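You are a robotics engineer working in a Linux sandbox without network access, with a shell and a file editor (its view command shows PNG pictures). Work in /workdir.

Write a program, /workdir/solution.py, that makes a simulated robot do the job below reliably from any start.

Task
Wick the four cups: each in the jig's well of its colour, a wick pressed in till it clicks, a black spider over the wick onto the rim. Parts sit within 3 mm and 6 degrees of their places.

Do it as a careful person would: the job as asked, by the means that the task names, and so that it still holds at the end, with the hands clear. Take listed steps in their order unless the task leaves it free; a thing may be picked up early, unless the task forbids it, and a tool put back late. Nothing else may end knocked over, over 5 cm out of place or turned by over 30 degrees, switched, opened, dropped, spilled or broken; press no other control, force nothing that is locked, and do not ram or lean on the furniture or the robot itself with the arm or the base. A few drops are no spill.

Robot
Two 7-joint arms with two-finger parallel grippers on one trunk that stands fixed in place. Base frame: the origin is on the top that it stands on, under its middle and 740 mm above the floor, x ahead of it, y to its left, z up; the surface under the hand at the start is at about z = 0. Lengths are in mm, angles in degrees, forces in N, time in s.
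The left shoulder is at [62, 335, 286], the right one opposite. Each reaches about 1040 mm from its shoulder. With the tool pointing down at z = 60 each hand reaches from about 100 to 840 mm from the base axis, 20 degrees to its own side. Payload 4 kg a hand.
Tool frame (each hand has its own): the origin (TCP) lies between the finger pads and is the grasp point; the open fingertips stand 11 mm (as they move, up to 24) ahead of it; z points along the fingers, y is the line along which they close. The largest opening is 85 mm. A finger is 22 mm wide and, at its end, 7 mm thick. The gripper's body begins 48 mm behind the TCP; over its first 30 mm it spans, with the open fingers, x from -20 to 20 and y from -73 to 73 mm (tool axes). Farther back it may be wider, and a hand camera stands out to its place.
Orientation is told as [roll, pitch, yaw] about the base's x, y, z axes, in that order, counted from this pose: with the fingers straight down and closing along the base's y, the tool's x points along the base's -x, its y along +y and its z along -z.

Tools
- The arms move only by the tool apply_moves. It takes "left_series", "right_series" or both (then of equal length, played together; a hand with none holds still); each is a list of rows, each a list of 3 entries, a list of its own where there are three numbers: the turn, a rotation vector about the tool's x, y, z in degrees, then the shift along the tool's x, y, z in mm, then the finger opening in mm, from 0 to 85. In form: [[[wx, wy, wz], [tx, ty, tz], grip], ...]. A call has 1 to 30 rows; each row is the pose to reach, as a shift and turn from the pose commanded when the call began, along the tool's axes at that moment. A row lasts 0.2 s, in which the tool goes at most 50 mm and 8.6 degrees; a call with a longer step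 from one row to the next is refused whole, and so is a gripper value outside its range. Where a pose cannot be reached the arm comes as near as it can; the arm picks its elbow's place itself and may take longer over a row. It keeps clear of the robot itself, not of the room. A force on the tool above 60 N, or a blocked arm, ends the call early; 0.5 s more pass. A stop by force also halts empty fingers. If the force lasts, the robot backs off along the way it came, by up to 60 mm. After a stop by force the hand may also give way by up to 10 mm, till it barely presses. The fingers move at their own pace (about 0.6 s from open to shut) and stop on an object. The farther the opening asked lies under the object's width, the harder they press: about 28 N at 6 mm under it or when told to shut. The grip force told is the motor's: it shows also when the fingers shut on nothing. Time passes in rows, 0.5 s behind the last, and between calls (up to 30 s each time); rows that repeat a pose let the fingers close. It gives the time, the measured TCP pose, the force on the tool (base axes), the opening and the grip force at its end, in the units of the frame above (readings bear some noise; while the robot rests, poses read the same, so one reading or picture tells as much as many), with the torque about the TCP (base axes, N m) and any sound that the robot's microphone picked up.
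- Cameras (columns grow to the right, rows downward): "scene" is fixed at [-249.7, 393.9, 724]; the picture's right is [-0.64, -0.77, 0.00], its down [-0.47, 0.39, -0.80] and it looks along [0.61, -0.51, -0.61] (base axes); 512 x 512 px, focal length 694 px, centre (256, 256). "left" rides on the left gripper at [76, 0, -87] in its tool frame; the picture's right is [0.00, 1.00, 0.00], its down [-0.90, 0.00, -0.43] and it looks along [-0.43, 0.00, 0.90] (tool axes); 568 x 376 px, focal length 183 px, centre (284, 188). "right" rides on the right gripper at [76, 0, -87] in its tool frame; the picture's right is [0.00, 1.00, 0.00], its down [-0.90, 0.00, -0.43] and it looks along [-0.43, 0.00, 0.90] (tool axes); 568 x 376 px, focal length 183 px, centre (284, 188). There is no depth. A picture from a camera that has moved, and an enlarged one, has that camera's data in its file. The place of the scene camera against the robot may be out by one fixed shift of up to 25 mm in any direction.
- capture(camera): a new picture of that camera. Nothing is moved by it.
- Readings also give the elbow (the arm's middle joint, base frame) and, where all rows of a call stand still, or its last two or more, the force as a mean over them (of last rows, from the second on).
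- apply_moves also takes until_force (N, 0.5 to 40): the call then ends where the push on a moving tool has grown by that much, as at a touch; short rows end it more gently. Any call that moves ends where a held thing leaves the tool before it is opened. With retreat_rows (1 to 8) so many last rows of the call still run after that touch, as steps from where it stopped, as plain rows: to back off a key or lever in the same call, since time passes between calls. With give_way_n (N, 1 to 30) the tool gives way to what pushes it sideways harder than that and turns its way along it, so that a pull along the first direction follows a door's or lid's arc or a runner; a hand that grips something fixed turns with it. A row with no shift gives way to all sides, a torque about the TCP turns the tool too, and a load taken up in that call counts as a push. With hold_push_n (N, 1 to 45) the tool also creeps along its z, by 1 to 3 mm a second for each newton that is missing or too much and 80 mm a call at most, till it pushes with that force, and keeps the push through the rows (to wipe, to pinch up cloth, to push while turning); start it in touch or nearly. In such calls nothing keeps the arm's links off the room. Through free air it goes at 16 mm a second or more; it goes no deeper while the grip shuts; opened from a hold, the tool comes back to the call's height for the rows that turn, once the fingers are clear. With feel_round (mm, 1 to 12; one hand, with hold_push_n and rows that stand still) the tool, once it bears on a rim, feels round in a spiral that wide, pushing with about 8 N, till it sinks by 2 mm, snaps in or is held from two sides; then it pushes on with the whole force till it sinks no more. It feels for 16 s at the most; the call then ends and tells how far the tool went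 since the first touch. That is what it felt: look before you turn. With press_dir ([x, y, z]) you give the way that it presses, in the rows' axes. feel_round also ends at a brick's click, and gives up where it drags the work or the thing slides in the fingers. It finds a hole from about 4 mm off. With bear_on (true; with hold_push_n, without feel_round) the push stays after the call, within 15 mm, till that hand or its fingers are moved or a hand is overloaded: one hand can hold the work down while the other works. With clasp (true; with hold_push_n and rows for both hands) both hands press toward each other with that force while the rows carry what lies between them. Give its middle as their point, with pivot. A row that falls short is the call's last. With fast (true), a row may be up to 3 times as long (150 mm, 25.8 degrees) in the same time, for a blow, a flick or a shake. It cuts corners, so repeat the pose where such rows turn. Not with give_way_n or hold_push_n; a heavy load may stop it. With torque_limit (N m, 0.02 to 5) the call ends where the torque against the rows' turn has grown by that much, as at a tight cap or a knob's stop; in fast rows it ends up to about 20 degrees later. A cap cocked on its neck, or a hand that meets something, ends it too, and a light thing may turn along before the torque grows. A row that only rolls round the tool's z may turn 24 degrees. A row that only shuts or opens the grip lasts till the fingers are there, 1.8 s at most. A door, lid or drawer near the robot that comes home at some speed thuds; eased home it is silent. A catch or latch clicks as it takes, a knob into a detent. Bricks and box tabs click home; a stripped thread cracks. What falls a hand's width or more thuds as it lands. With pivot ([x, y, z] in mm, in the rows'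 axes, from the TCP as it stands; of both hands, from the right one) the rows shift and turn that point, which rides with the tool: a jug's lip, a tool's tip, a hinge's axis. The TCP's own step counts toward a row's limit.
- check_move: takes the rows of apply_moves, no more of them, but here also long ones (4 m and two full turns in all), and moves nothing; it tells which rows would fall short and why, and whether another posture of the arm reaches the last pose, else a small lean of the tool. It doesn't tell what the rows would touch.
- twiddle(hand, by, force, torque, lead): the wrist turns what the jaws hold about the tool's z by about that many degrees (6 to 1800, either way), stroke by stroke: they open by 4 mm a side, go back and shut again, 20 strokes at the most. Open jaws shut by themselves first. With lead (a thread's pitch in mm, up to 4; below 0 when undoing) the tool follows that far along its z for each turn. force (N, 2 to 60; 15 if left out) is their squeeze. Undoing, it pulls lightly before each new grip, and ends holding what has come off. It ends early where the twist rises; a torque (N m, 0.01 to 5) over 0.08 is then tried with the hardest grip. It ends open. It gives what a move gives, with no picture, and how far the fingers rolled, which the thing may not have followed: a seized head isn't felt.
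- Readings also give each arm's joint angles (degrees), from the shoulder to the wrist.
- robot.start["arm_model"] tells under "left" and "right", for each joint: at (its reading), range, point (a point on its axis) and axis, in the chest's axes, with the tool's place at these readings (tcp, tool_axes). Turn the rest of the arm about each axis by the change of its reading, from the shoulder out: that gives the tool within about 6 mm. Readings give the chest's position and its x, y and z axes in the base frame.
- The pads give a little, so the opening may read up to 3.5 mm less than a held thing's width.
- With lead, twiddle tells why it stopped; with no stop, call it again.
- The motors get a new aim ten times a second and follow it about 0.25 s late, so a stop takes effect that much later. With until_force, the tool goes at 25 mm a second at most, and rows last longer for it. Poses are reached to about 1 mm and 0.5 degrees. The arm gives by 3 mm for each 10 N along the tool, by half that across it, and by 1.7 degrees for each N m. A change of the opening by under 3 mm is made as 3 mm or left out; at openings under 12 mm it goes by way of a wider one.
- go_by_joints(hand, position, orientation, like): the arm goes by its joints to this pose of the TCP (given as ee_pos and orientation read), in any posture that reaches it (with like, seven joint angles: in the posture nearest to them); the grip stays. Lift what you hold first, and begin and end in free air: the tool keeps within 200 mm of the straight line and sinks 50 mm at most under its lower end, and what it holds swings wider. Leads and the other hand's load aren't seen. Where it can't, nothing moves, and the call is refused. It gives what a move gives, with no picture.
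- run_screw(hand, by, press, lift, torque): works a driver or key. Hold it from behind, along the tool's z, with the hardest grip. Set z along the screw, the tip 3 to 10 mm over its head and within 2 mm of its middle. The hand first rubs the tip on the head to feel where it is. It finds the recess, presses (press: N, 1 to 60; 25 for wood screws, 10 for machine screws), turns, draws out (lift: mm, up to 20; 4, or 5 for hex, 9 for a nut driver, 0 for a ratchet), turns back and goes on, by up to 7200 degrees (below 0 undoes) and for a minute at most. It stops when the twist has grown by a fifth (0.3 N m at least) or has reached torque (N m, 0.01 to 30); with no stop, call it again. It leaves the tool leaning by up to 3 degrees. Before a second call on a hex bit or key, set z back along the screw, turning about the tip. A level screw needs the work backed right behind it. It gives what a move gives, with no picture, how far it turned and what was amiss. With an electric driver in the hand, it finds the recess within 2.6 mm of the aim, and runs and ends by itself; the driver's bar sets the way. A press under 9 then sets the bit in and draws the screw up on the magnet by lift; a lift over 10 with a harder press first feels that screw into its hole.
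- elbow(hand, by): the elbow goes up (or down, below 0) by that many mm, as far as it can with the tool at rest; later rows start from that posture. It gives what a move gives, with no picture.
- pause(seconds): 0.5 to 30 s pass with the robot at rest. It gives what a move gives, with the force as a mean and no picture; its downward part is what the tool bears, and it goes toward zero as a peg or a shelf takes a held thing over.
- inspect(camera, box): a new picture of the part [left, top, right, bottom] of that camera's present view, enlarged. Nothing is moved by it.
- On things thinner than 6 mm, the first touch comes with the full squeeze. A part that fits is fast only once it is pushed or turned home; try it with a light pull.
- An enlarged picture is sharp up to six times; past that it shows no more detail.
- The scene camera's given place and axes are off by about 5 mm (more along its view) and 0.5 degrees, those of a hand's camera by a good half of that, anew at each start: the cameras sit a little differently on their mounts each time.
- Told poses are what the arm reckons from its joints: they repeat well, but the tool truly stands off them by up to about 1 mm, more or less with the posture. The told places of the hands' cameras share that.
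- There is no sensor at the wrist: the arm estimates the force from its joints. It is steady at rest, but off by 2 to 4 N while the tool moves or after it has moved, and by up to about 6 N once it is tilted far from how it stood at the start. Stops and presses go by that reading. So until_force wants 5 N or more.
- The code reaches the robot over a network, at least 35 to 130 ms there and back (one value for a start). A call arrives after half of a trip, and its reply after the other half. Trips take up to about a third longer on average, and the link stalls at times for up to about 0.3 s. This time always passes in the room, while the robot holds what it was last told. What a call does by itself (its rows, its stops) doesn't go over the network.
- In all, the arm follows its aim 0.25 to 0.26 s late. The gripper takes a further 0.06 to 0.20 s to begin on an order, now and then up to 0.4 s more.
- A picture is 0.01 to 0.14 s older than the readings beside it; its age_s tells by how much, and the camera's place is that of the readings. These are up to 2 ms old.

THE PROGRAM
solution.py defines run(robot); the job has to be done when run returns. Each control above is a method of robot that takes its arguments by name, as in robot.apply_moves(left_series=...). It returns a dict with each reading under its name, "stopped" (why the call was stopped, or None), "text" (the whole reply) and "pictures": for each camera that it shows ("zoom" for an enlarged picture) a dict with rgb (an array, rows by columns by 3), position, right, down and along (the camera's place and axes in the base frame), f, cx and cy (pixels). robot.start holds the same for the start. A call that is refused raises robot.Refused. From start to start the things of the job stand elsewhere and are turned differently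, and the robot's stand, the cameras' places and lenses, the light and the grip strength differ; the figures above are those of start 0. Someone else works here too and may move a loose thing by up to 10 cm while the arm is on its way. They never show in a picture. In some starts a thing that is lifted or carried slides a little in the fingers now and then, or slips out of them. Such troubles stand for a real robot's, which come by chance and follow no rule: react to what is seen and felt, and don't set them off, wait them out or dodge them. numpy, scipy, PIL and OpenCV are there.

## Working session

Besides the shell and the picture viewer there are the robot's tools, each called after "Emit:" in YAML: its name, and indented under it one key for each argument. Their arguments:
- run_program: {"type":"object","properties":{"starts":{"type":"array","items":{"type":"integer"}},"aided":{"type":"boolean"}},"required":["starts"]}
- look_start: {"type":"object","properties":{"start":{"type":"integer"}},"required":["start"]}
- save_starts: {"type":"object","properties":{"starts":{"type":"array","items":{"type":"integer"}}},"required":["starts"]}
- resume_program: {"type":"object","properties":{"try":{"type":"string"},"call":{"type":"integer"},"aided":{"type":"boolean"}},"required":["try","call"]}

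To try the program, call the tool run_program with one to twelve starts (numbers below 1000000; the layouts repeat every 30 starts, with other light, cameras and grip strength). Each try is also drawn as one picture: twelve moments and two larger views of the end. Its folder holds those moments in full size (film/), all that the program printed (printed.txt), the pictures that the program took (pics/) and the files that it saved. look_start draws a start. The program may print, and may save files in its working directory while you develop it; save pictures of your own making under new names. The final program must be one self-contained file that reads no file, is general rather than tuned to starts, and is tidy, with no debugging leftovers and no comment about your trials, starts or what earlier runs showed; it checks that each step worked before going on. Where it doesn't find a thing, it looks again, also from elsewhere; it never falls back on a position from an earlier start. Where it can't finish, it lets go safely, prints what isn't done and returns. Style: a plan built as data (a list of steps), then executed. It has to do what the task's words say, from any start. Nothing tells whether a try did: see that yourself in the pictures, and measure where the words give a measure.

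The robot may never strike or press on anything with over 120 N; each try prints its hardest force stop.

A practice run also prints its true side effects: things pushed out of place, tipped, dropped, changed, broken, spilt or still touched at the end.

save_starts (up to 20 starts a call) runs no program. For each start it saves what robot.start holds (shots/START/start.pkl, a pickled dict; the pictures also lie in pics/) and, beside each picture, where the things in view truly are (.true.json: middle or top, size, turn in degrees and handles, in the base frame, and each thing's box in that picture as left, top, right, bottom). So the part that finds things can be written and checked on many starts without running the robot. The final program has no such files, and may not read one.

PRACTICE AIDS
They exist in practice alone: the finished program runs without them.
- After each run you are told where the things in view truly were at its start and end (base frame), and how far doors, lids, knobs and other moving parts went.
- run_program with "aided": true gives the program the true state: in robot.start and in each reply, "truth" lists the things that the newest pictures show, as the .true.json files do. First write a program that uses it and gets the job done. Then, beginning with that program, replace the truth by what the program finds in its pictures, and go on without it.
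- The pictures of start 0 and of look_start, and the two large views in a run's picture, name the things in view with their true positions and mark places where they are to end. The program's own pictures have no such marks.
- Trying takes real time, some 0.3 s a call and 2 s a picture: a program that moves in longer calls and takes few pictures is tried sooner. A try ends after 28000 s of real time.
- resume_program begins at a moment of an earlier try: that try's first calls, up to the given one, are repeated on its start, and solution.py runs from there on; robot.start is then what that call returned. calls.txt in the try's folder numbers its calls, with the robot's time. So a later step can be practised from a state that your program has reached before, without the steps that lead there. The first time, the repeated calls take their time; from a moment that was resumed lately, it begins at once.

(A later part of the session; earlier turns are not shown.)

```bash
cd /workdir; cat dev/src/35_things.py dev/src/40_poses.py
```

```text
# ---------------------------------------------------------------- the things

def threefold(solid):
    return [solid @ spin(angle).T for angle in (0.0, 120.0, 240.0)]


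def strip(half_width, start, end, z):
    """The two long sides of a bar that lies along x."""
    return [np.array([[start, y, z], [end, y, z]]) for y in (-half_width, half_width)]


def leaflet_slice(low, high):
    return np.vstack([box((LEAFLET_LEAN * z,), (-LEAFLET_HALF, LEAFLET_HALF), (z,)) for z in (low, high)])


ROBOT_SOLIDS = [lathe((radius, 0.0), (radius, top)) + [x, y, 0.0] for x, y, radius, top in
                ((0, 0, 50, 900), (45, 0, 35, 95), (60, 330, 50, 330), (60, -330, 50, 330))]
JIG_SOLID = box((-JIG_HALF[0], JIG_HALF[0]), (-JIG_HALF[1], JIG_HALF[1]), (0.0, JIG_TOP))
JIG = Shape([], [rectangle(JIG_HALF, JIG_TOP)]
            + [rectangle(LABEL_HALF, JIG_TOP, x, LABEL_Y) for x in WELL_X]
            + [ring(28.0, JIG_TOP, x, WELL_Y) for x in WELL_X], any_edge, 5.0)
LEAFLET = Shape([leaflet_slice(0.0, LEAFLET_TOP)], [], bright_inside, 6.0)

# A colour's tint on a label against the jig's wood, and its hue on a cup's rim against the cup's inside.
LABEL_TINT = {"pink": (0.06, -0.26), "teal": (-0.54, -0.51), "orange": (0.08, 0.21), "purple": (0.01, -0.56)}
RIM_HUE = {"pink": 0.0, "teal": -148.0, "orange": 59.0, "purple": -67.0}


@dataclass(eq=False)
class Kind:
    """A kind of part: how it looks, how it is held and where it belongs."""
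    name: str
    shape: Shape
    skeleton: Skeleton
    top_view: list          # its edges as they show from above when it stands
    pixel: float            # the size of the details in them
    support: float          # the least share of its outline that has to lie on edges
    period: float           # the turn after which it looks the same; 0 if it is round
    radius: float
    height: float
    width: float            # of what the fingers close on
    shaft: tuple            # the heights between which it has that width
    openings: tuple         # of the fingers on their way to it, the best first
    squeeze: float
    finger_heights: tuple   # of the fingertips over its foot, the best first
    finger_depth: float     # how far the fingertips reach past the pinch
    hover: float            # its foot's height before it goes in
    seat: float
    slide: float = 0.0      # the room that it needs under it in case it slides down in the fingers


CUP = Kind(
    "cup", Shape([lathe((24.4, 0.0), (25.9, 1.5), (25.9, 59.0), (25.2, CUP_HEIGHT))], [ring(24.0, CUP_HEIGHT)],
                 colour_edge, 2.0),
    Skeleton(painted_rim, core=np.vstack([lathe((25.0, CUP_HEIGHT))[::2], lathe((25.5, 0.0))[::4]]),
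             halo=np.zeros((0, 3)), feet=lathe(*((25.9, z) for z in (0.0, 20.0, 40.0, CUP_HEIGHT)))[::4]),
    [ring(23.5, CUP_HEIGHT)], pixel=1.5, support=0.45, period=0.0, radius=CUP_RADIUS, height=CUP_HEIGHT,
    width=52.0, shaft=(4.0, 56.0), openings=(66.0, 59.0), squeeze=46.0, finger_heights=(34.0, 18.0, 42.0),
    finger_depth=10.0, hover=JIG_TOP + 12.0, seat=WELL_FLOOR)

WICK_DISC = Shape([lathe((WICK_RADIUS, 0.0), (WICK_RADIUS, 1.0), (2.5, 4.0))], [], any_edge, 1.0)
WICK_ROD = np.linspace(5.0 * UP, 90.0 * UP, 16)
WICK = Kind(
    "wick", Shape(WICK_DISC.solids + [lathe((1.6, 4.0), (1.6, 91.5))], [], any_edge, 1.0),
    Skeleton(pale_line, core=WICK_ROD, halo=np.zeros((0, 3)),
             feet=np.vstack([WICK_ROD, lathe((WICK_RADIUS, 0.0))[::5]])),
    [ring(WICK_RADIUS, 1.0)], pixel=1.0, support=0.55, period=0.0, radius=WICK_RADIUS, height=WICK_HEIGHT,
    width=3.0, shaft=(10.0, 88.0), openings=(24.0, 13.0), squeeze=0.0, finger_heights=(64.0, 26.0, 45.0, 10.0, 74.0),
    finger_depth=14.0, hover=RIM + 12.0, seat=WICK_SEAT, slide=20.0)

SPIDER_SHAPE = Shape([lathe((7.7, 7.0), (7.7, 23.7), (2.3, SPIDER_HEIGHT))]
                     + threefold(box((0.0, SPIDER_RADIUS), (-3.3, 3.3), (7.3, 9.8)))
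                     + threefold(np.vstack([box((26.3, SPIDER_RADIUS), (-3.3, 3.3), (7.3,)),
                                            box((28.3, SPIDER_RADIUS), (-3.3, 3.3), (0.0,))])),
                     [], dark_inside, 1.0)
SPIDER_LEG = np.vstack([box((12, 18, 24, 28.5), (0,), (8.5,)), box((4,), (0,), (12, 21)), [29, 0, 2]])
SPIDER = Kind(
    "spider", SPIDER_SHAPE,
    Skeleton(dark_bar, core=np.vstack(threefold(SPIDER_LEG)),
             halo=np.vstack(threefold(np.vstack([box((18, 27), (-8, 8), (8.5,)), [14, 0, 19], [36, 0, 8]]))),
             feet=np.vstack(threefold(SPIDER_LEG * [1.0, 1.0, 1.15] - 2.0 * UP) + [lathe((7.7, 23.7))[::7]])),
    [leg for side in strip(3.6, 8.0, SPIDER_RADIUS, 9.0) for leg in threefold(side)],
    pixel=1.2, support=0.52, period=120.0, radius=SPIDER_RADIUS, height=SPIDER_HEIGHT,
    width=15.4, shaft=(10.0, 24.0), openings=(30.0, 23.0), squeeze=8.0, finger_heights=(12.0,), finger_depth=4.0,
    hover=WICK_SEAT + WICK_HEIGHT + 12.0, seat=SPIDER_SEAT)

KINDS = (CUP, WICK, SPIDER)


@dataclass(eq=False)
class Part:
    kind: Kind
    pose: Pose
    colour: str = None
    support: float = 0.0

    @property
    def solids(self):
        return self.kind.shape.placed(self.pose)

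    @property
    def corners(self):
        return np.vstack(self.solids)

    def surroundings(self, margin):
        """Points that span the part and a margin round it."""
        return np.vstack([self.corners[::5] + shift for shift in margin * along(np.arange(0.0, 360.0, 90.0))])

    @property
    def middle(self):
        return self.pose.points(UP * self.kind.height / 2)

    @property
    def level(self):
        """The height of what it rests on."""
        return float(self.corners[:, 2].min())

    @property
    def lies(self):
        return self.pose.lean > 50.0

    @property
    def stands_free(self):
        """Whether it stands upright on the table or on a board."""
        return self.pose.lean < 4.0 and self.level < BOARD_TOP + 3.0

    @property
    def shaft(self):
        """Points a millimetre apart on the stretch of its axis by which it can be held."""
        return self.pose.points(np.arange(*self.kind.shaft)[:, None] * UP)

    def overlaps(self, other):
        gaps = np.linalg.norm(self.shaft[::3, None] - other.shaft[::3], axis=-1)
        return self.kind is other.kind and gaps.min() < 5.0 + 0.6 * self.kind.width


def solids_of(parts):
    return [solid for part in parts for solid in part.solids]


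# ---------------------------------------------------------------- recognising

def hue_step(view, pose, points, others):
    """How the hue at some points of a thing differs from that at others; zero if they do not show."""
    colours = [view.colour_at(pose.points(spots)) for spots in (points, others)]
    return np.zeros(2) if any(colour is None for colour in colours) else (colours[0] - colours[1])[1:]


def cup_colour(views, pose):
    """The colour of a cup; None if it has none, or if its mouth and its bottom show the wrong way round."""
    middle, around = lathe((12.0, 20.0), (12.0, 40.0)), lathe((48.0, -15.0), (48.0, 75.0))
    mouth, bottom = lathe((20.0, CUP_HEIGHT), (14.0, CUP_HEIGHT)), lathe((12.0, 0.0), (6.0, 0.0))
    steps = []
    for view in views:
        eye = pose.inverse().points(view.eye.p)
        facing = (eye[2] - CUP_HEIGHT / 2) / np.linalg.norm(eye)
        paint = hue_step(view, pose, middle, around)
        if pose.lean < 50.0 or facing > 0.8:
            steps.append(hue_step(view, pose, ring(25.0, 59.7), mouth))
            continue
        bare = np.linalg.norm(hue_step(view, pose, middle, mouth if facing > 0 else bottom))
        if 0.4 < abs(facing) < 0.8 and (bare > 0.5 * np.linalg.norm(paint)) != (facing > 0):
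            return None
        steps.append(paint)
    step = max(steps, key=np.linalg.norm)
    if np.linalg.norm(step) < 0.04:
        return None
    return min(RIM_HUE, key=lambda name: abs(wrap(RIM_HUE[name] - bearing(step))))


def recognise(kind, views, guess, leeway, frame=None, strictness=1.0):
    """The part of that kind which the views show near a guessed pose, or None."""
    sighting = fit(kind.shape, guess, views, leeway, frame)
    if sighting.support < strictness * kind.support or sighting.seen < 0.25:
        return None
    part = Part(kind, sighting.pose, support=sighting.support)
    if kind is CUP:
        part.colour = cup_colour(views, part.pose)
        return part if part.colour else None
    if kind is WICK:
        disc_support = fit(WICK_DISC, part.pose, views, freedom(0.3, 0.3)).support
        part.support = 0.7 * part.support + 0.3 * disc_support
        return part if disc_support > 0.45 * strictness ** 2 else None
    return part


def distinct(parts):
    """The best supported of those sightings that overlap, the best first."""
    kept = []
    for part in sorted(filter(None, parts), key=lambda part: -part.support):
        if not any(part.overlaps(other) for other in kept):
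            kept.append(part)
    return kept


def standing_parts(kind, view, centre, radius):
    """Rough sightings, in one view, of parts that stand on the table or a board around a place."""
    yaws, found = np.arange(0.0, kind.period or 1.0, 6.0), []
    for place in likely_places(view, kind.top_view, BOARD_TOP / 2, centre, radius, kind.pixel, yaws, 10):
        sighting = fit(kind.shape, place, [view], freedom(2, 2, 1, yaw=5.0 if kind.period else 0.0))
        if sighting.support > 0.7 * kind.support and sighting.seen > 0.25:
            found.append(Part(kind, sighting.pose, support=sighting.support))
    return distinct(found)


def fallen_parts(kind, views, centre, radius, room, known, strictness):
    """Sightings, in views from several sides, of parts other than the known ones that rest in any way near a place."""
    def is_new(part):
        return part is not None and not any(part.overlaps(other) for other in known)
    guesses, found = [], []
    for guess in filter(is_new, (Part(kind, pose) for pose in likely_poses(kind.skeleton, views, centre, radius, room))):
        if len(guesses) < 14 and all(np.linalg.norm(guess.middle - other.middle) > 12.0 or angle_between(
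                guess.pose.R[:, 2], other.pose.R[:, 2]) > 25.0 for other in guesses):
            guesses.append(guess)
    for guess in guesses:
        flipped = guess.pose @ Pose(UP * kind.height, turn([180.0, 0.0, 0.0]))
        for pose in (guess.pose, flipped) if guess.lies and not kind.period else (guess.pose,):
            leeway = freedom(3, 3, 6, 6, 6, 8.0 if kind.period else 0.0)
            found.append(recognise(kind, views, pose, leeway, Pose(guess.middle, pose.R), strictness))
    return distinct(filter(is_new, found))


def read_labels(views, jig):
    """The labels' colours along the jig, and how badly their tints match those colours."""
    tints = []
    for x in WELL_X:
        label = jig.points(block((x - 16, x + 16), (-43, -33), (JIG_TOP, JIG_TOP), 5.0))
        wood = jig.points(np.vstack([block((at - 2, at + 2), (-46, -30), (JIG_TOP, JIG_TOP), 4.0)
                                     for at in (x - 31, x + 31)]))
        pairs = [(view.colour_at(label), view.colour_at(wood)) for view in views]
        steps = [(a - b)[1:] for a, b in pairs if a is not None and b is not None]
        tints.append(np.median(steps, axis=0) if steps else None)

    def mismatch(colours):
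        return min(np.mean([0.25 if tint is None else np.linalg.norm(tint / vividness - LABEL_TINT[colour])
                            for tint, colour in zip(tints, colours)]) for vividness in np.geomspace(0.6, 2.4, 13))
    colours = min(permutations(LABEL_TINT), key=mismatch)
    return colours, mismatch(colours)


def find_jig(view, centre):
    places = likely_places(view, JIG.marks, 0.0, centre, 330.0, 3.0, np.arange(0.0, 360.0, 3.0), 5)
    sightings = [fit(JIG, place, [view], freedom(4, 4, 4, 0.5, 0.5, 2)) for place in places]
    rated = [(sighting.support * np.sqrt(sighting.seen) - read_labels([view], sighting.pose)[1], sighting)
             for sighting in sightings if sighting.support > 0.5]
    rating, sighting = max(rated, key=lambda pair: pair[0], default=(0.0, None))
    return sighting if rating > 0.3 else None


def find_leaflet(view, centre):
    foot = [np.array([[0.0, -LEAFLET_HALF, 0.0], [0.0, LEAFLET_HALF, 0.0]])]
    places = likely_places(view, foot, 0.0, centre, 280.0, 3.0, np.arange(-30.0, 31.0, 2.0), 12)
    sightings = [fit(LEAFLET, place, [view], freedom(5, 40, yaw=2), place) for place in places]
    best = max(sightings, key=lambda sighting: sighting.support * np.sqrt(sighting.seen), default=None)
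    return best.pose if best and best.support > 0.5 and best.seen > 0.25 else None


def find_boards(view, centre, radius):
    """The solids of the boards around a place."""
    found = []
    for half in BOARD_HALVES:
        shape = Shape([], [rectangle(half, BOARD_TOP)], colour_edge, 4.0)
        solid = box((-half[0], half[0]), (-half[1], half[1]), (0.0, BOARD_TOP))
        for place in likely_places(view, shape.marks, 0.0, centre, radius, 3.0, np.arange(0.0, 180.0, 3.0), 3):
            sighting = fit(shape, place, [view], freedom(3, 3, yaw=2))
            if sighting.support > 0.5 and sighting.seen > 0.6:
                found.append((sighting.support, sighting.pose.points(solid)))
    boards = []
    for _, solid in sorted(found, key=lambda pair: -pair[0]):
        if all(apart(solid.mean(0), other.mean(0)) > 150.0 for other in boards):
            boards.append(solid)
    return boards


# ---------------------------------------------------------------- choosing poses

@dataclass
class Move:
    """An arm's way to take a part and to bring it into a target pose; held is its pose in the tool frame."""
    arm: Arm
    opening: float
    held: Pose
    cost: float = 0.0
    target: Pose = None


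def way_up(pose):
    """The steepest way off a part that stays between the fingers, for each millimetre of height."""
    direction = UP - pose.R[:, 1] * pose.R[2, 1]
    return direction / direction[2]


def slant_cost(slant):
    return 0.15 * slant + 0.006 * slant ** 2


def crowding(pose, opening, room):
    """The cost of how near a hand comes to the things round it; infinite if it would touch one."""
    points = hand_points(opening)
    placed = pose.points(points)
    body, level = placed[points[:, 2] < -30.0], placed[:, 2].min() + 0.5
    if np.min(body[:, 2] - room.ground(body)) < 8.0:
        return np.inf
    return next((penalty for margin, penalty in ((14, 0.0), (8, 5.0), (4, 14.0), (2, 35.0))
                 if room.rise(placed, margin, level) <= 0.0), np.inf)


def awkwardness(side, pose, opening, room):
    """The cost of bringing a hand down to a pose; infinite if it cannot be done."""
    cost = strain(side, pose)
    if cost == np.inf:
        return cost
    return (cost + crowding(pose, opening, room) + 0.3 * strain(side, pose.shifted(UP * 70.0))
            + slant_cost(angle_between(pose.R[:, 2], -UP)) + 40.0 * abs(pose.R[2, 1]))


def hold(part, finger_height, R, opening, room):
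    """The tool's pose on a part, with its axes R told in the part's frame and the fingertips off the ground."""
    kind, tip = part.kind, fingertip(part.kind.width)
    pinch = finger_height - kind.finger_depth * R[2, 2] + 11.0 * abs(R[2, 0])
    pose = part.pose @ Pose(UP * pinch - R[:, 2] * (tip - kind.finger_depth), R)
    across = np.outer((-1, 1), (kind.width / 2, opening / 2, opening / 2 + 7.0)).ravel()
    ends = pose.points(box((-11.0, 0.0, 11.0), across, (tip,)))
    return pose.shifted(way_up(pose) * max(0.0, np.max(room.ground(ends, 2) - ends[:, 2])))


def ways_to_take(arm, part, room):
    """The ways in which an arm can grip a part, the cheapest first."""
    kind, shaft, corners, ways = part.kind, part.shaft, part.corners, []
    lean, uphill = part.pose.lean, bearing(part.pose.R[2])
    tilts = range(-16, 37, 4) if lean < 20.0 else np.outer((1, -1), lean + np.arange(-64, 33, 8)).ravel()
    for tilt, heading in product(tilts, uphill + np.arange(0, 360, 15)):
        R = attitude(heading, tilt)
        _, roll, down = (part.pose.R @ R)[2]
        if abs(roll) > 0.65 or down > -0.4:
            continue
        for (rank, finger_height), (narrow, opening) in product(enumerate(kind.finger_heights),
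                                                                enumerate(kind.openings)):
            pose = hold(part, finger_height, R, opening, room)
            x, _, z = pose.inverse().points(shaft).T
            on_pads = np.sum((np.abs(x) < 11.0) * np.clip((fingertip(kind.width) - z) / 4.0, 0.0, 1.0))
            if on_pads < 3.0 or pose.inverse().points(corners)[:, 2].min() < -44.0:
                continue
            cost = (awkwardness(arm.side, pose, opening, room) + 6.0 * rank + 12.0 * narrow
                    + 2.0 * max(0, 14 - on_pads) + 0.3 * max(0, -16 - tilt))
            if cost < np.inf:
                ways.append(Move(arm, opening, pose.inverse() @ part.pose, cost))
    return sorted(ways, key=lambda way: way.cost)


def plan_move(part, ways, targets, room, best=None):
    """The least awkward of the ways to hold a part, completed with one of the targets, if it beats the best so far.

    The targets come with their costs; they differ only in place and in their turn about the vertical.
    """
    least = best.cost if best else np.inf
    for way in ways if targets else ():
        tool = way.held.inverse()
        at_least = way.cost + slant_cost(angle_between((targets[0][1] @ tool).R[:, 2], -UP))
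        for extra, target in (pair for pair in targets if at_least + pair[0] < least):
            cost = way.cost + extra + awkwardness(way.arm.side, target @ tool, way.opening, room)
            if cost < least and way.arm.manages(part.pose @ tool, target @ tool):
                least, best = cost, replace(way, cost=cost, target=target)
    return best


def cost_of_raising(part):
    """How awkward it would be for either arm to take a lying part at the slant that lets it be stood up."""
    away = bearing(part.pose.R[:, 2])
    poses = (Pose(part.middle, attitude(away, 42.0)), Pose(part.middle, attitude(away + 180.0, -42.0)))
    return min(strain(side, pose) + strain(side, pose.shifted(UP * 70.0)) for side in SHOULDER for pose in poses)


def lookout(arm, room, point, distance, swing=0.0, side=None):
    """A pose from which a hand's camera looks down on a point, with the hand turned aside by about
    the swing; given a side (a bearing), the camera looks from that side at a slant."""
    gaze, points = np.array([-0.17, 0.0, 0.985]), hand_points(arm.opening)
    least, best = np.inf, None
    for farther, tilt, aside in product((0.0, 50.0, 100.0), range(-40, 33, 8), range(-80, 81, 16)):
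        R = attitude(arm.outward(point) + aside, tilt)
        sight = R @ gaze if side is None else -0.46 * along(side) - 0.89 * UP
        squint = angle_between(sight, R @ gaze)
        pose = Pose(point - (distance + farther) * sight - R @ arm.camera.place.p, R)
        cost = (strain(arm.side, pose) + 0.3 * abs(tilt) + 0.2 * abs(aside - swing) + 0.1 * farther
                + 0.03 * squint ** 2)
        if cost < least and squint < 32.0 and pose.p[2] > FREE_AIR and room.rise(pose.points(points), 20) <= 0.0:
            least, best = cost, pose
    return best
```

```bash
cd /workdir; cat dev/src/45_table.py; cat dev/src/50_job.py
```

```text
# ---------------------------------------------------------------- what is known

@dataclass(frozen=True)
class Step:
    """Put a part of this kind into the well of this colour."""
    kind: Kind
    colour: str

    def __str__(self):
        return f"the {self.kind.name} for the {self.colour} well"


class Table:
    """The things on the table, as far as they have been seen, and the steps that are done."""

    def __init__(self):
        self.jig = self.leaflet = None
        self.boards, self.wells = [], {}
        self.loose, self.done = [], []
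        self.lost_at = {}

    def seat(self, step):
        return self.jig @ upright(self.wells[step.colour], WELL_Y, step.kind.seat, 90.0)

    def is_due(self, step):
        """Whether a step is the next one for its well."""
        return step.kind is next((kind for kind in KINDS if Step(kind, step.colour) not in self.done), None)

    def is_home(self, step, part):
        seat, period = self.seat(step), step.kind.period
        return (part.colour in (None, step.colour) and apart(part.pose.p, seat.p) < 5.0
                and abs(part.pose.p[2] - seat.p[2]) < 2.5 and part.pose.lean < 4.5
                and not (period and abs(wrap(part.pose.yaw - seat.yaw, period)) > 4.5))

    def missing(self, kind):
        return sum(thing.kind is kind for thing in self.loose + self.done) < len(WELL_X)

    def lose(self, part):
        """Forget a part, but for where to look for it."""
        self.loose = [other for other in self.loose if other is not part]
        self.lost_at[part.kind] = part.middle

    def note_standing(self, kind, found, centre):
        """Enter the parts that a look showed standing; one too many means that one near its centre has moved."""
        fallen = [part for part in self.loose if not part.stands_free]
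        found = [part for part in found if not any(part.overlaps(other) for other in fallen)]
        unseen = [part for part in self.loose if part.kind is kind and part.stands_free]
        self.loose = found + [part for part in self.loose if part not in unseen]
        for part in sorted(unseen, key=lambda part: -apart(part.middle, centre)):
            if self.missing(kind) and not any(part.overlaps(new) for new in found):
                self.loose.append(part)

    def parts_for(self, step):
        """The loose parts that may serve for a step, the nearest to its seat first."""
        parts = [part for part in self.loose
                 if part.kind is step.kind and (part.lies or part.colour in (None, step.colour))]
        return sorted(parts, key=lambda part: apart(part.middle, self.seat(step).p))

    def in_the_way(self, step):
        """The loose parts that have come to rest in, or on, a step's well."""
        return [part for part in self.loose if part.middle[2] > JIG_TOP
                and min(apart(point, self.seat(step).p) for point in part.shaft) < CUP_RADIUS + part.kind.width / 2]

    def seated(self, except_colour=None):
        return [Part(step.kind, self.seat(step)) for step in self.done if step.colour != except_colour]

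    def extent(self):
        """The corners of the area that the work takes up."""
        corners = np.vstack(self.boards + [LEAST_WORK_AREA])
        return corners.min(0), corners.max(0)

    def areas(self, near):
        """Places whose surroundings cover the table, the nearest first."""
        low, high = self.extent()
        places = block((130.0, high[0] + 110.0), (low[1] - 50.0, high[1] + 50.0), (0.0, 0.0), 230.0)
        return sorted(places, key=lambda place: apart(place, near))

    def leaflet_solids(self):
        heights = np.linspace(0.0, LEAFLET_TOP, 14) if self.leaflet else []
        return [self.leaflet.points(leaflet_slice(low, high)) for low, high in zip(heights, heights[1:])]

    def tops(self):
        return self.boards + ([self.jig.points(JIG_SOLID)] if self.jig else [])

    def solids(self, except_part=None):
        parts = [part for part in self.loose + self.seated() if part is not except_part]
        return self.leaflet_solids() + self.tops() + solids_of(parts)

    def hurdles(self):
        """What a hand has to pass over."""
        return Room(self.solids())

    def room(self, except_part=None):
        """What a hand has to keep clear of, with the robot itself and the bounds of the work."""
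        low, high = self.extent()
        far, tall = (-2000.0, 2000.0), (0.0, 2000.0)
        bounds = [box((high[0] + MARGIN_AHEAD, far[1]), far, tall), box(far, (far[0], low[1] - MARGIN_ASIDE), tall),
                  box(far, (high[1] + MARGIN_ASIDE, far[1]), tall)]
        return Room(self.solids(except_part) + ROBOT_SOLIDS + bounds)

    def rests(self):
        """What a part can come to rest on: the tops and the seated cups, with their hollows."""
        cups = [part for part in self.seated() if part.kind is CUP]
        hollows = [self.jig.points(ring(23.0, WICK_SEAT, x, WELL_Y) if Step(CUP, colour) in self.done
                                   else ring(30.0, WELL_FLOOR, x, WELL_Y)) for colour, x in self.wells.items()]
        return Room(self.tops() + solids_of(cups), hollows)

    def free_spots(self, part, keep_lying=False):
        """Targets for a part on flat, free ground near it and near the jig, the handiest first."""
        (_, right, _), (ahead, left, _) = self.extent()
        points = block((150.0, ahead + 60.0), (right, left), (0.0, 0.0), 35.0)
        room, reach = self.room(), part.kind.height / 2 + 12.0 if keep_lying else part.kind.radius + 12.0
        points[:, 2] = room.ground(points)
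        free = ((room.ground(points, reach) == points[:, 2]) & (room.ground(points, -reach) == points[:, 2])
                & (room.ground(points, reach + 16.0) <= BOARD_TOP))
        spots = []
        for point in sorted(points[free], key=lambda point: apart(point, part.middle) + apart(point, self.jig.p)):
            handy = any(strain(side, Pose(point + 50.0 * UP, attitude(bearing(point - shoulder)))) < 8.0
                        for side, shoulder in SHOULDER.items())
            if handy and all(apart(point, spot) > 60.0 for spot in spots):
                spots.append(point)
        rest = part.pose.shifted(-part.middle).at_height(part.pose.p[2] - part.level + 2.0)
        targets = []
        for spot, yaw in product(spots[:16], range(0, 360, 20)):
            target = upright(*spot, yaw) @ rest if keep_lying else upright(*spot, yaw)
            targets.append((DETOUR + 0.03 * (apart(spot, part.middle) + apart(spot, self.jig.p))
                            + keep_lying * (80.0 + min(cost_of_raising(Part(part.kind, target)), 100.0)), target))
        return targets


# ---------------------------------------------------------------- the job

SCAN_RADIUS, HUNT_RADIUS = 190.0, 150.0
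SURVEY_POSES = ((330.0, 60.0, 0.0), (380.0, 0.0, 35.0), (280.0, 120.0, 60.0), (420.0, 150.0, 10.0))
ATTEMPTS, ROUNDS = 6, 3


class Job:
    """The two arms at the table: how they look for parts and how they handle them."""

    def __init__(self, robot):
        self.arms = {side: Arm(robot, side) for side in SHOULDER}
        self.busy = self.arms["right"]
        self.table = Table()
        self.first_side = 0.0

    # ---- getting about

    def use(self, arm):
        """Give the table to one arm."""
        if arm is not self.busy:
            self.busy.park(self.table.hurdles())
        self.busy = arm
        return arm

    def nearest_arms(self, point):
        return sorted(self.arms.values(),
                      key=lambda arm: apart(point, SHOULDER[arm.side]) - 100.0 * (arm is self.busy))

    def overlook(self, point, distance, swing=0.0, side=None, arms=None):
        """Bring a camera over a point; gives its arm, or None if no arm gets there."""
        for arm in arms or self.nearest_arms(point):
            arm.opening = 85.0
            pose = lookout(arm, self.table.room(), point, distance, swing, side)
            if pose:
                try:
                    self.use(arm).travel(pose, self.table.hurdles())
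                    return arm
                except Setback as setback:
                    print(f"While looking about: {setback}.")
                    self.recover()
        return None

    # ---- looking

    def survey(self, arm):
        """Find the jig, the leaflet and the boards, and learn how the arm's camera sits."""
        table, outward = self.table, np.sign(SHOULDER[arm.side][1])
        for x, y, heading in SURVEY_POSES:
            arm.opening = 85.0
            self.use(arm).travel(Pose(np.array([x, outward * y, HIGH]), attitude(-outward * heading, -8.0)),
                                 table.hurdles())
            view = arm.camera.look()
            table.leaflet = table.leaflet or find_leaflet(view, (520.0, 0.0))
            close = arm.camera.look(box((50, 500), (-280, 280), (JIG_TOP,)), solids_of(table.seated()))
            sighting = find_jig(close, (280.0, 0.0))
            if sighting and self.calibrate(arm, sighting):
                view.eye = view.told @ arm.camera.mount
                table.boards = max(table.boards, find_boards(view, (300.0, 0.0), 560.0), key=len)
                return

    def calibrate(self, arm, first):
        """Look at the jig from three sides; tells whether the views agree on it and on its labels."""
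        rough, sightings = upright(*first.pose.p[:2], 0.0, first.pose.yaw), [first]
        for swing in (-65.0, 0.0, 65.0):
            if self.overlook(rough.p + UP * JIG_TOP, 270.0, swing, arms=[arm]):
                view = arm.camera.look(rough.points(JIG_SOLID), solids_of(self.table.seated()))
                sightings.append(fit(JIG, rough, [view], freedom(7, 7, 7, 0.6, 0.6, 1.2)))
        sightings = [sighting for sighting in sightings if sighting.support > 0.5]
        if len(sightings) < 3:
            return False
        mount, jig, miss = true_mount(sightings)
        colours, mismatch = read_labels([match[0] for sighting in sightings for match in sighting.matches], jig)
        if miss > 0.9 or mismatch > 0.28:
            return False
        arm.camera.mount, self.table.jig, self.table.wells = mount, jig, dict(zip(colours, WELL_X))
        return True

    def scan(self, place, kind):
        """Look over an area from above and note anew which parts of a kind stand in it."""
        table, centre = self.table, np.array([place[0], place[1], BOARD_TOP])
        arm = self.overlook(centre, 330.0)
        if arm is None:
            return
        blinds, rests = ROBOT_SOLIDS + table.leaflet_solids() + solids_of(table.seated()), table.rests()
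        view, found = arm.camera.look(ring(SCAN_RADIUS - 20.0, 30.0, *centre[:2]), blinds), []
        for rough in standing_parts(kind, view, centre, SCAN_RADIUS):
            ray = rough.middle - view.eye.p
            guess = rough.pose.shifted(ray / ray[2] * (rests.ground(rough.middle) - rough.level))
            leeway = freedom(3, 3, 1.5, yaw=4.0 if kind.period else 0.0)
            found.append(recognise(kind, [arm.camera.look(rough.surroundings(12.0), blinds)], guess, leeway))
        table.note_standing(kind, distinct(found), centre)

    def search(self, place, kind, radius, distance, strictness):
        """The unknown parts of a kind that show around a place, in views from four new sides."""
        table, centre, views = self.table, np.array([place[0], place[1], max(place[2], 20.0)]), []
        self.first_side = (self.first_side + 34.0) % 90.0
        for side in self.first_side + np.arange(0.0, 360.0, 90.0):
            arm = self.overlook(centre, distance, side=side)
            if arm:
                span = ring(max(radius - 10.0, kind.height), centre[2] + 10.0, *centre[:2])
                views.append(arm.camera.look(span, ROBOT_SOLIDS + table.leaflet_solids()))
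        if len(views) < 2:
            return []
        return fallen_parts(kind, views, centre, radius, table.rests(), table.loose + table.seated(), strictness)

    def hunt(self, place, kind):
        """Look for missing parts around a place, however they lie: first from afar, then from close by."""
        likely = [part.middle for part in self.search(place, kind, HUNT_RADIUS, 290.0, 0.6)[:3]]
        for spot in likely + [place]:
            if self.table.missing(kind):
                self.table.loose += self.search(spot, kind, 45.0, 220.0, 0.8)[:1]

    def find(self, step, thorough):
        """The loose parts for a step: looked for where they were last seen, then all over the table."""
        table, looks = self.table, (self.scan, self.hunt)
        centre = table.lost_at.get(step.kind, table.jig.p)
        for (kind, place), look in product(table.lost_at.items(), reversed(looks) if thorough else looks):
            if table.missing(kind):
                look(place, kind)
        table.lost_at = {}
        centre = next((part.middle for part in table.parts_for(step)), centre)
        for look, place in [*product(looks, [centre]), *product(looks, table.areas(centre))]:
            look(place, step.kind)
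            if table.parts_for(step):
                break
        return table.parts_for(step)

    # ---- taking a part

    def plan(self, part, *choices):
        """A move that brings a part to a target, or None; later choices count only if the earlier are awkward."""
        room, ways, move = self.table.room(part), {}, None
        for targets, arm in product(choices, self.nearest_arms(part.middle)):
            if move and move.cost < DETOUR:
                break
            if arm not in ways:
                ways[arm] = ways_to_take(arm, part, room)[:300]
            move = plan_move(part, ways[arm], targets, room, move)
        return move

    def measure(self, arm, part, slack):
        """Fit a part anew in a close picture; it may have been moved since it was last seen."""
        leeway = (slack if part.stands_free else 0.4) * freedom(4, 4, 3, 2, 2, 5.0 if part.kind.period else 0.0)
        view = arm.camera.look(part.surroundings(10.0))
        seen = recognise(part.kind, [view], part.pose, leeway, Pose(part.middle, part.pose.R))
        if seen is None and part.stands_free:
            raise Setback(f"the {part.kind.name} is no longer where it was")
        if seen and seen.colour != part.colour and not part.lies:
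            raise Setback(f"that cup is {seen.colour}")
        part.pose = (seen or part).pose

    def take(self, part, move):
        """Close in on a part, measuring it twice on the way, and grip it."""
        arm, kind = self.use(move.arm), part.kind
        arm.opening = move.opening

        def grasp(height=0.0):
            pose = (part.pose if part.pose.lean > 3.0 else upright(*part.pose.p, part.pose.yaw)) @ move.held.inverse()
            return pose.shifted(way_up(pose) * height)
        arm.travel(grasp(60.0), self.table.hurdles())
        self.table.lose(part)
        self.measure(arm, part, 1.0)
        arm.settle(grasp(45.0))
        for _ in range(3):
            if not arm.feel(way_up(arm.aim) * (grasp(-2.5 * part.lies).p[2] - arm.aim.p[2])):
                break
        if arm.pose.p[2] > grasp().p[2] + 3.0:
            raise Setback(f"the fingers met something beside the {kind.name}")
        self.measure(arm, part, 0.5)
        goal = grasp(part.lies * max(0.0, arm.pose.p[2] + 0.4 - grasp().p[2]))
        if part.lies or np.linalg.norm(goal.p - arm.pose.p) > 1.0:
            arm.settle(goal)
        arm.grip(kind.squeeze)
        arm.holds, arm.release = Part(kind, goal.inverse() @ grasp() @ move.held, part.colour), move.opening
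        if not arm.grips:
            raise Setback(f"the fingers closed on {arm.width:.0f} mm, not on the {kind.name}")

    def measure_in_hand(self, arm):
        """See how the part sits between the fingers now; it may have slid, or swung about the pinch."""
        part, kind = arm.load, arm.holds.kind
        axis, across = part.pose.R[:, 2], arm.pose.R[:, 1]
        pinch = arm.pose.points(UP * (fingertip(kind.width) - kind.finger_depth))
        frame = Pose(pinch, np.column_stack([np.cross(across, axis), across, axis]))
        leeway = freedom(1.5, 0.7, 3.0, 0.7, 2.0, 6.0 if kind.period else 0.0)
        far = [nudged(part.pose.shifted(-slide * axis), frame, freedom(pitch=swing))
               for slide, swing in product((0.0, 10.0, 20.0, -10.0), range(-36, 37, 12))]
        for guesses, slack, margin in (([part.pose], 1.0, 10.0), ([part.pose], 3.0, 15.0), (far, 2.0, 40.0)):
            view = arm.camera.look(part.surroundings(margin))
            seen = distinct(recognise(kind, [view], guess, slack * leeway, frame) for guess in guesses)
            if seen and seen[0].support > kind.support + 0.05 and arm.grips:
                arm.holds.pose = arm.pose.inverse() @ seen[0].pose
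                return
        raise Setback(f"the {kind.name} does not sit in the fingers as it should")

    # ---- putting it down

    def placing(self, arm, target):
        """The tool's pose that stands the held part on a target, with the least turn."""
        part = arm.load
        turning = wrap(target.yaw - part.pose.yaw, part.kind.period) if part.kind.period else 0.0
        return upright(*target.p, part.pose.yaw + turning) @ arm.holds.pose.inverse()

    def carry(self, arm, target):
        arm.travel(target @ arm.holds.pose.inverse(), self.table.hurdles())

    def line_up(self, arm, target, height):
        """Hold the part upright at a height over a target, if the hand has room to go down there."""
        pose = self.placing(arm, target)
        if crowding(pose, arm.release, self.table.room()) == np.inf:
            raise Setback(f"there is no room to put the {arm.holds.kind.name} down as it is held")
        arm.settle(pose.shifted(UP * height))

    def lower(self, arm, level):
        """Feel down till the held part bears on something; gives how far its foot is above the level."""
        for _ in range(5):
            before = arm.load.pose.p[2] - level
            arm.feel(-UP * (before + 4.0))
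            above = arm.load.pose.p[2] - level
            if above < 1.8 or before - above < 1.0:
                break
        return above

    def let_go(self, arm):
        """Open the fingers and rise clear; the part is then to be looked for there."""
        self.table.lose(arm.load)
        arm.go(arm.aim.at_height(arm.pose.p[2]))
        arm.grip(arm.release)
        arm.holds = None
        arm.go(arm.aim.shifted(way_up(arm.aim) * 65.0), 20.0)

    def set_down(self, arm, target):
        """Put the held part on a free spot."""
        self.carry(arm, target.shifted(UP * CARRY_HEIGHT))
        if target.lean < 1.0:
            self.measure_in_hand(arm)
            self.line_up(arm, target, 15.0)
        self.lower(arm, target.p[2])
        self.let_go(arm)

    def aim_at(self, arm, step):
        """The seat as it shows from here: the well for a cup, the cup for the rest."""
        table, seat = self.table, self.table.seat(step)
        if step.kind is CUP:
            view = arm.camera.look(ring(95.0, JIG_TOP, *seat.p[:2]), solids_of([arm.load] + table.seated()))
            sighting = fit(JIG, table.jig, [view], freedom(2.5, 2.5, 0.5, yaw=0.8), Pose(seat.p))
            if sighting.support < 0.45:
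                raise Setback("the jig is not where it was")
            table.jig = sighting.pose.at_height(0.0)
            return table.seat(step)
        cup = Part(CUP, table.seat(Step(CUP, step.colour)))
        seen = recognise(CUP, [arm.camera.look(cup.surroundings(8.0), arm.load.solids)], cup.pose,
                         freedom(2.5, 2.5, 1.0))
        if seen is None:
            raise Setback(f"the {step.colour} cup does not show in its well")
        return upright(*seen.pose.p[:2], seat.p[2], seat.yaw)

    def press(self, arm):
        """Push the wick down, a little at a time; tells whether it clicked."""
        arm.rest()
        idle, start = arm.force[2], arm.pose.p[2]
        while not any("snap" in sound or "click" in sound for sound in arm.heard):
            if arm.force[2] - idle > 40.0 or arm.aim.p[2] < start - 24.0 or arm.pose.p[2] < start - 8.0:
                return False
            arm.go(arm.aim.shifted(-UP * 2.0))
        return True

    def straighten(self, arm, seat):
        """A spider may roll between the fingers on its way down: ease it up, turn it back and lower it again."""
        self.measure_in_hand(arm)
        if abs(wrap(arm.load.pose.yaw - seat.yaw, SPIDER.period)) > 2.0:
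            arm.go(arm.pose.shifted(UP * 3.0))
            arm.go(self.placing(arm, seat.shifted(UP * 3.0)))
            self.lower(arm, seat.p[2])

    def insert(self, arm, step):
        """Line the held part up with its seat and push it home; if it catches, try a little to each side."""
        kind = step.kind
        for aside in [np.zeros(3), *1.2 * along(arm.pose.yaw + np.array([180.0, 60.0, -60.0]))]:
            self.measure_in_hand(arm)
            seat = self.aim_at(arm, step).shifted(aside)
            self.line_up(arm, seat, kind.hover - 5.0 - kind.seat)
            arm.heard = []
            above = self.lower(arm, seat.p[2])
            if not arm.grips:
                break
            if self.press(arm) if kind is WICK and above < 5.0 else above < 2.5:
                if kind is SPIDER:
                    self.straighten(arm, seat)
                return
            arm.go(self.placing(arm, seat.at_height(kind.hover)), 10.0)
        raise Setback(f"the {kind.name} does not go home")

    def verify(self, step):
        """Check that a cup or a spider sits in its seat: from here and, failing that, from two other sides."""
        table, kind, seat, part = self.table, step.kind, self.table.seat(step), None
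        for swing in (None, 50.0, -50.0):
            arm = self.busy if swing is None else self.overlook(seat.p + UP * 20.0, 230.0, swing)
            if arm:
                view = arm.camera.look(Part(kind, seat).surroundings(10.0), solids_of(table.seated(step.colour)))
                part = recognise(kind, [view], seat, freedom(3, 3, 3, 2, 2, 8.0 if kind.period else 0.0)) or part
            if part and table.is_home(step, part):
                return
        if part:
            table.loose.append(part)
        table.lost_at[kind] = seat.p
        raise Setback(f"the {kind.name} does not sit right")

    # ---- the steps

    def put(self, step, parts):
        """Carry out a step; a part that lies, is hard to reach or is in the way goes to a free spot first."""
        table, seat = self.table, self.table.seat(step)
        for part in table.in_the_way(step) or parts:
            if part in parts and step.kind is not WICK and table.is_home(step, part):
                table.loose.remove(part)
                table.done.append(step)
                return
            yaws = np.arange(0.0, 360.0, step.kind.period or 15.0) if part in parts and not part.lies else ()
            direct = [(0.0, seat @ upright(0.0, 0.0, 0.0, yaw)) for yaw in yaws]
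            move = self.plan(part, direct, table.free_spots(part), table.free_spots(part, keep_lying=True))
            if move:
                break
        else:
            table.lose(part)
            raise Setback(f"no hand can get at the {part.kind.name}")
        self.take(part, move)
        if apart(move.target.p, seat.p) > 1.0:
            self.set_down(move.arm, move.target)
            return
        self.carry(move.arm, move.target.at_height(step.kind.hover))
        self.insert(move.arm, step)
        self.let_go(move.arm)
        if step.kind is not WICK:
            self.verify(step)
        del table.lost_at[step.kind]
        table.done.append(step)

    def put_back(self, arm):
        """Bring a held part over a free spot, upright if that can be done."""
        part, way = arm.load, [Move(arm, arm.release, arm.holds.pose)]
        for keep_lying in (False, True):
            move = plan_move(part, way, self.table.free_spots(part, keep_lying), self.table.room())
            if move:
                self.carry(arm, move.target.shifted(UP * CARRY_HEIGHT))
                return

    def recover(self):
        """After a setback: set down what is still held, open the fingers, rise and leave the table."""
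        arm = self.busy
        arm.rest()
        arm.aim = arm.pose
        for needed, action in ((lambda: arm.grips, lambda: self.put_back(arm)),
                               (lambda: arm.grips, lambda: self.lower(arm, arm.load.pose.p[2] - arm.load.level)),
                               (lambda: arm.holds, lambda: self.let_go(arm))):
            try:
                if needed():
                    action()
            except Setback as setback:
                print(f"While letting go: {setback}.")
        arm.follow(line(arm.aim, arm.aim.at_height(max(arm.aim.p[2], FREE_AIR + 25.0))))
        arm.park(self.table.hurdles())

    def carry_out(self, step):
        """Try a step till it is done, or till there is no part for it or no attempt left."""
        for attempt in range(ATTEMPTS):
            if not self.table.is_due(step):
                return
            try:
                parts = self.find(step, thorough=attempt > 1)
                if not parts:
                    print(f"Cannot find {step}.")
                    return
                self.put(step, parts)
            except Setback as setback:
                print(f"With {step}: {setback}.")
                self.recover()

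    def review(self):
        """Look at every well once more; a cup or a spider on top that does not sit right is to be put again."""
        for step in {step.colour: step for step in self.table.done}.values():
            try:
                if step.kind is not WICK and self.overlook(self.table.seat(step).p + UP * 20.0, 230.0):
                    self.verify(step)
            except Setback as setback:
                print(f"With {step}: {setback}.")
                self.table.done.remove(step)

    def take_stock(self):
        """Let each arm find the jig and look over the boards on its side."""
        for arm in (self.arms["right"], self.arms["left"]):
            self.survey(arm)
            side = np.sign(SHOULDER[arm.side][1])
            places = [board.mean(0) for board in self.table.boards if board.mean(0)[1] * side > 0]
            for place, kind in product(places or [(300.0, 300.0 * side)], KINDS) if self.table.jig else ():
                if self.table.missing(kind):
                    self.scan(place, kind)
        if self.table.jig is None:
            raise Setback("the jig is nowhere to be seen")

    def withdraw(self):
        """Let go of anything that is still held and take the hand away from the table."""
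        try:
            self.recover()
        except (Setback, self.busy.robot.Refused) as trouble:
            print(f"While withdrawing: {trouble}.")


def make_plan(table):
    """All cups, the nearest to the jig first; then the wicks and the spiders, the farthest well first."""
    stock = np.mean([part.middle for part in table.loose if part.kind is not CUP] or [table.jig.p], axis=0)

    def cup_distance(colour):
        return min((apart(part.middle, table.jig.p) for part in table.loose if part.colour == colour), default=np.inf)
    far_first = sorted(table.wells, key=lambda colour: -apart(table.seat(Step(CUP, colour)).p, stock))
    return ([Step(CUP, colour) for colour in sorted(table.wells, key=cup_distance)]
            + [Step(kind, colour) for kind in (WICK, SPIDER) for colour in far_first])


def run(robot):
    job = Job(robot)
    plan = [Step(kind, colour) for kind in KINDS for colour in LABEL_TINT]
    try:
        for arm in job.arms.values():
            arm.unfold()
        for _ in range(ROUNDS):
            job.take_stock()
            plan = make_plan(job.table)
            for step in plan:
                job.carry_out(step)
            job.review()
            if all(step in job.table.done for step in plan):
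                break
    except (Setback, robot.Refused) as trouble:
        print(f"Cannot go on: {trouble}.")
    job.withdraw()
    for step in plan:
        if step not in job.table.done:
            print(f"Not done: {step}.")
```

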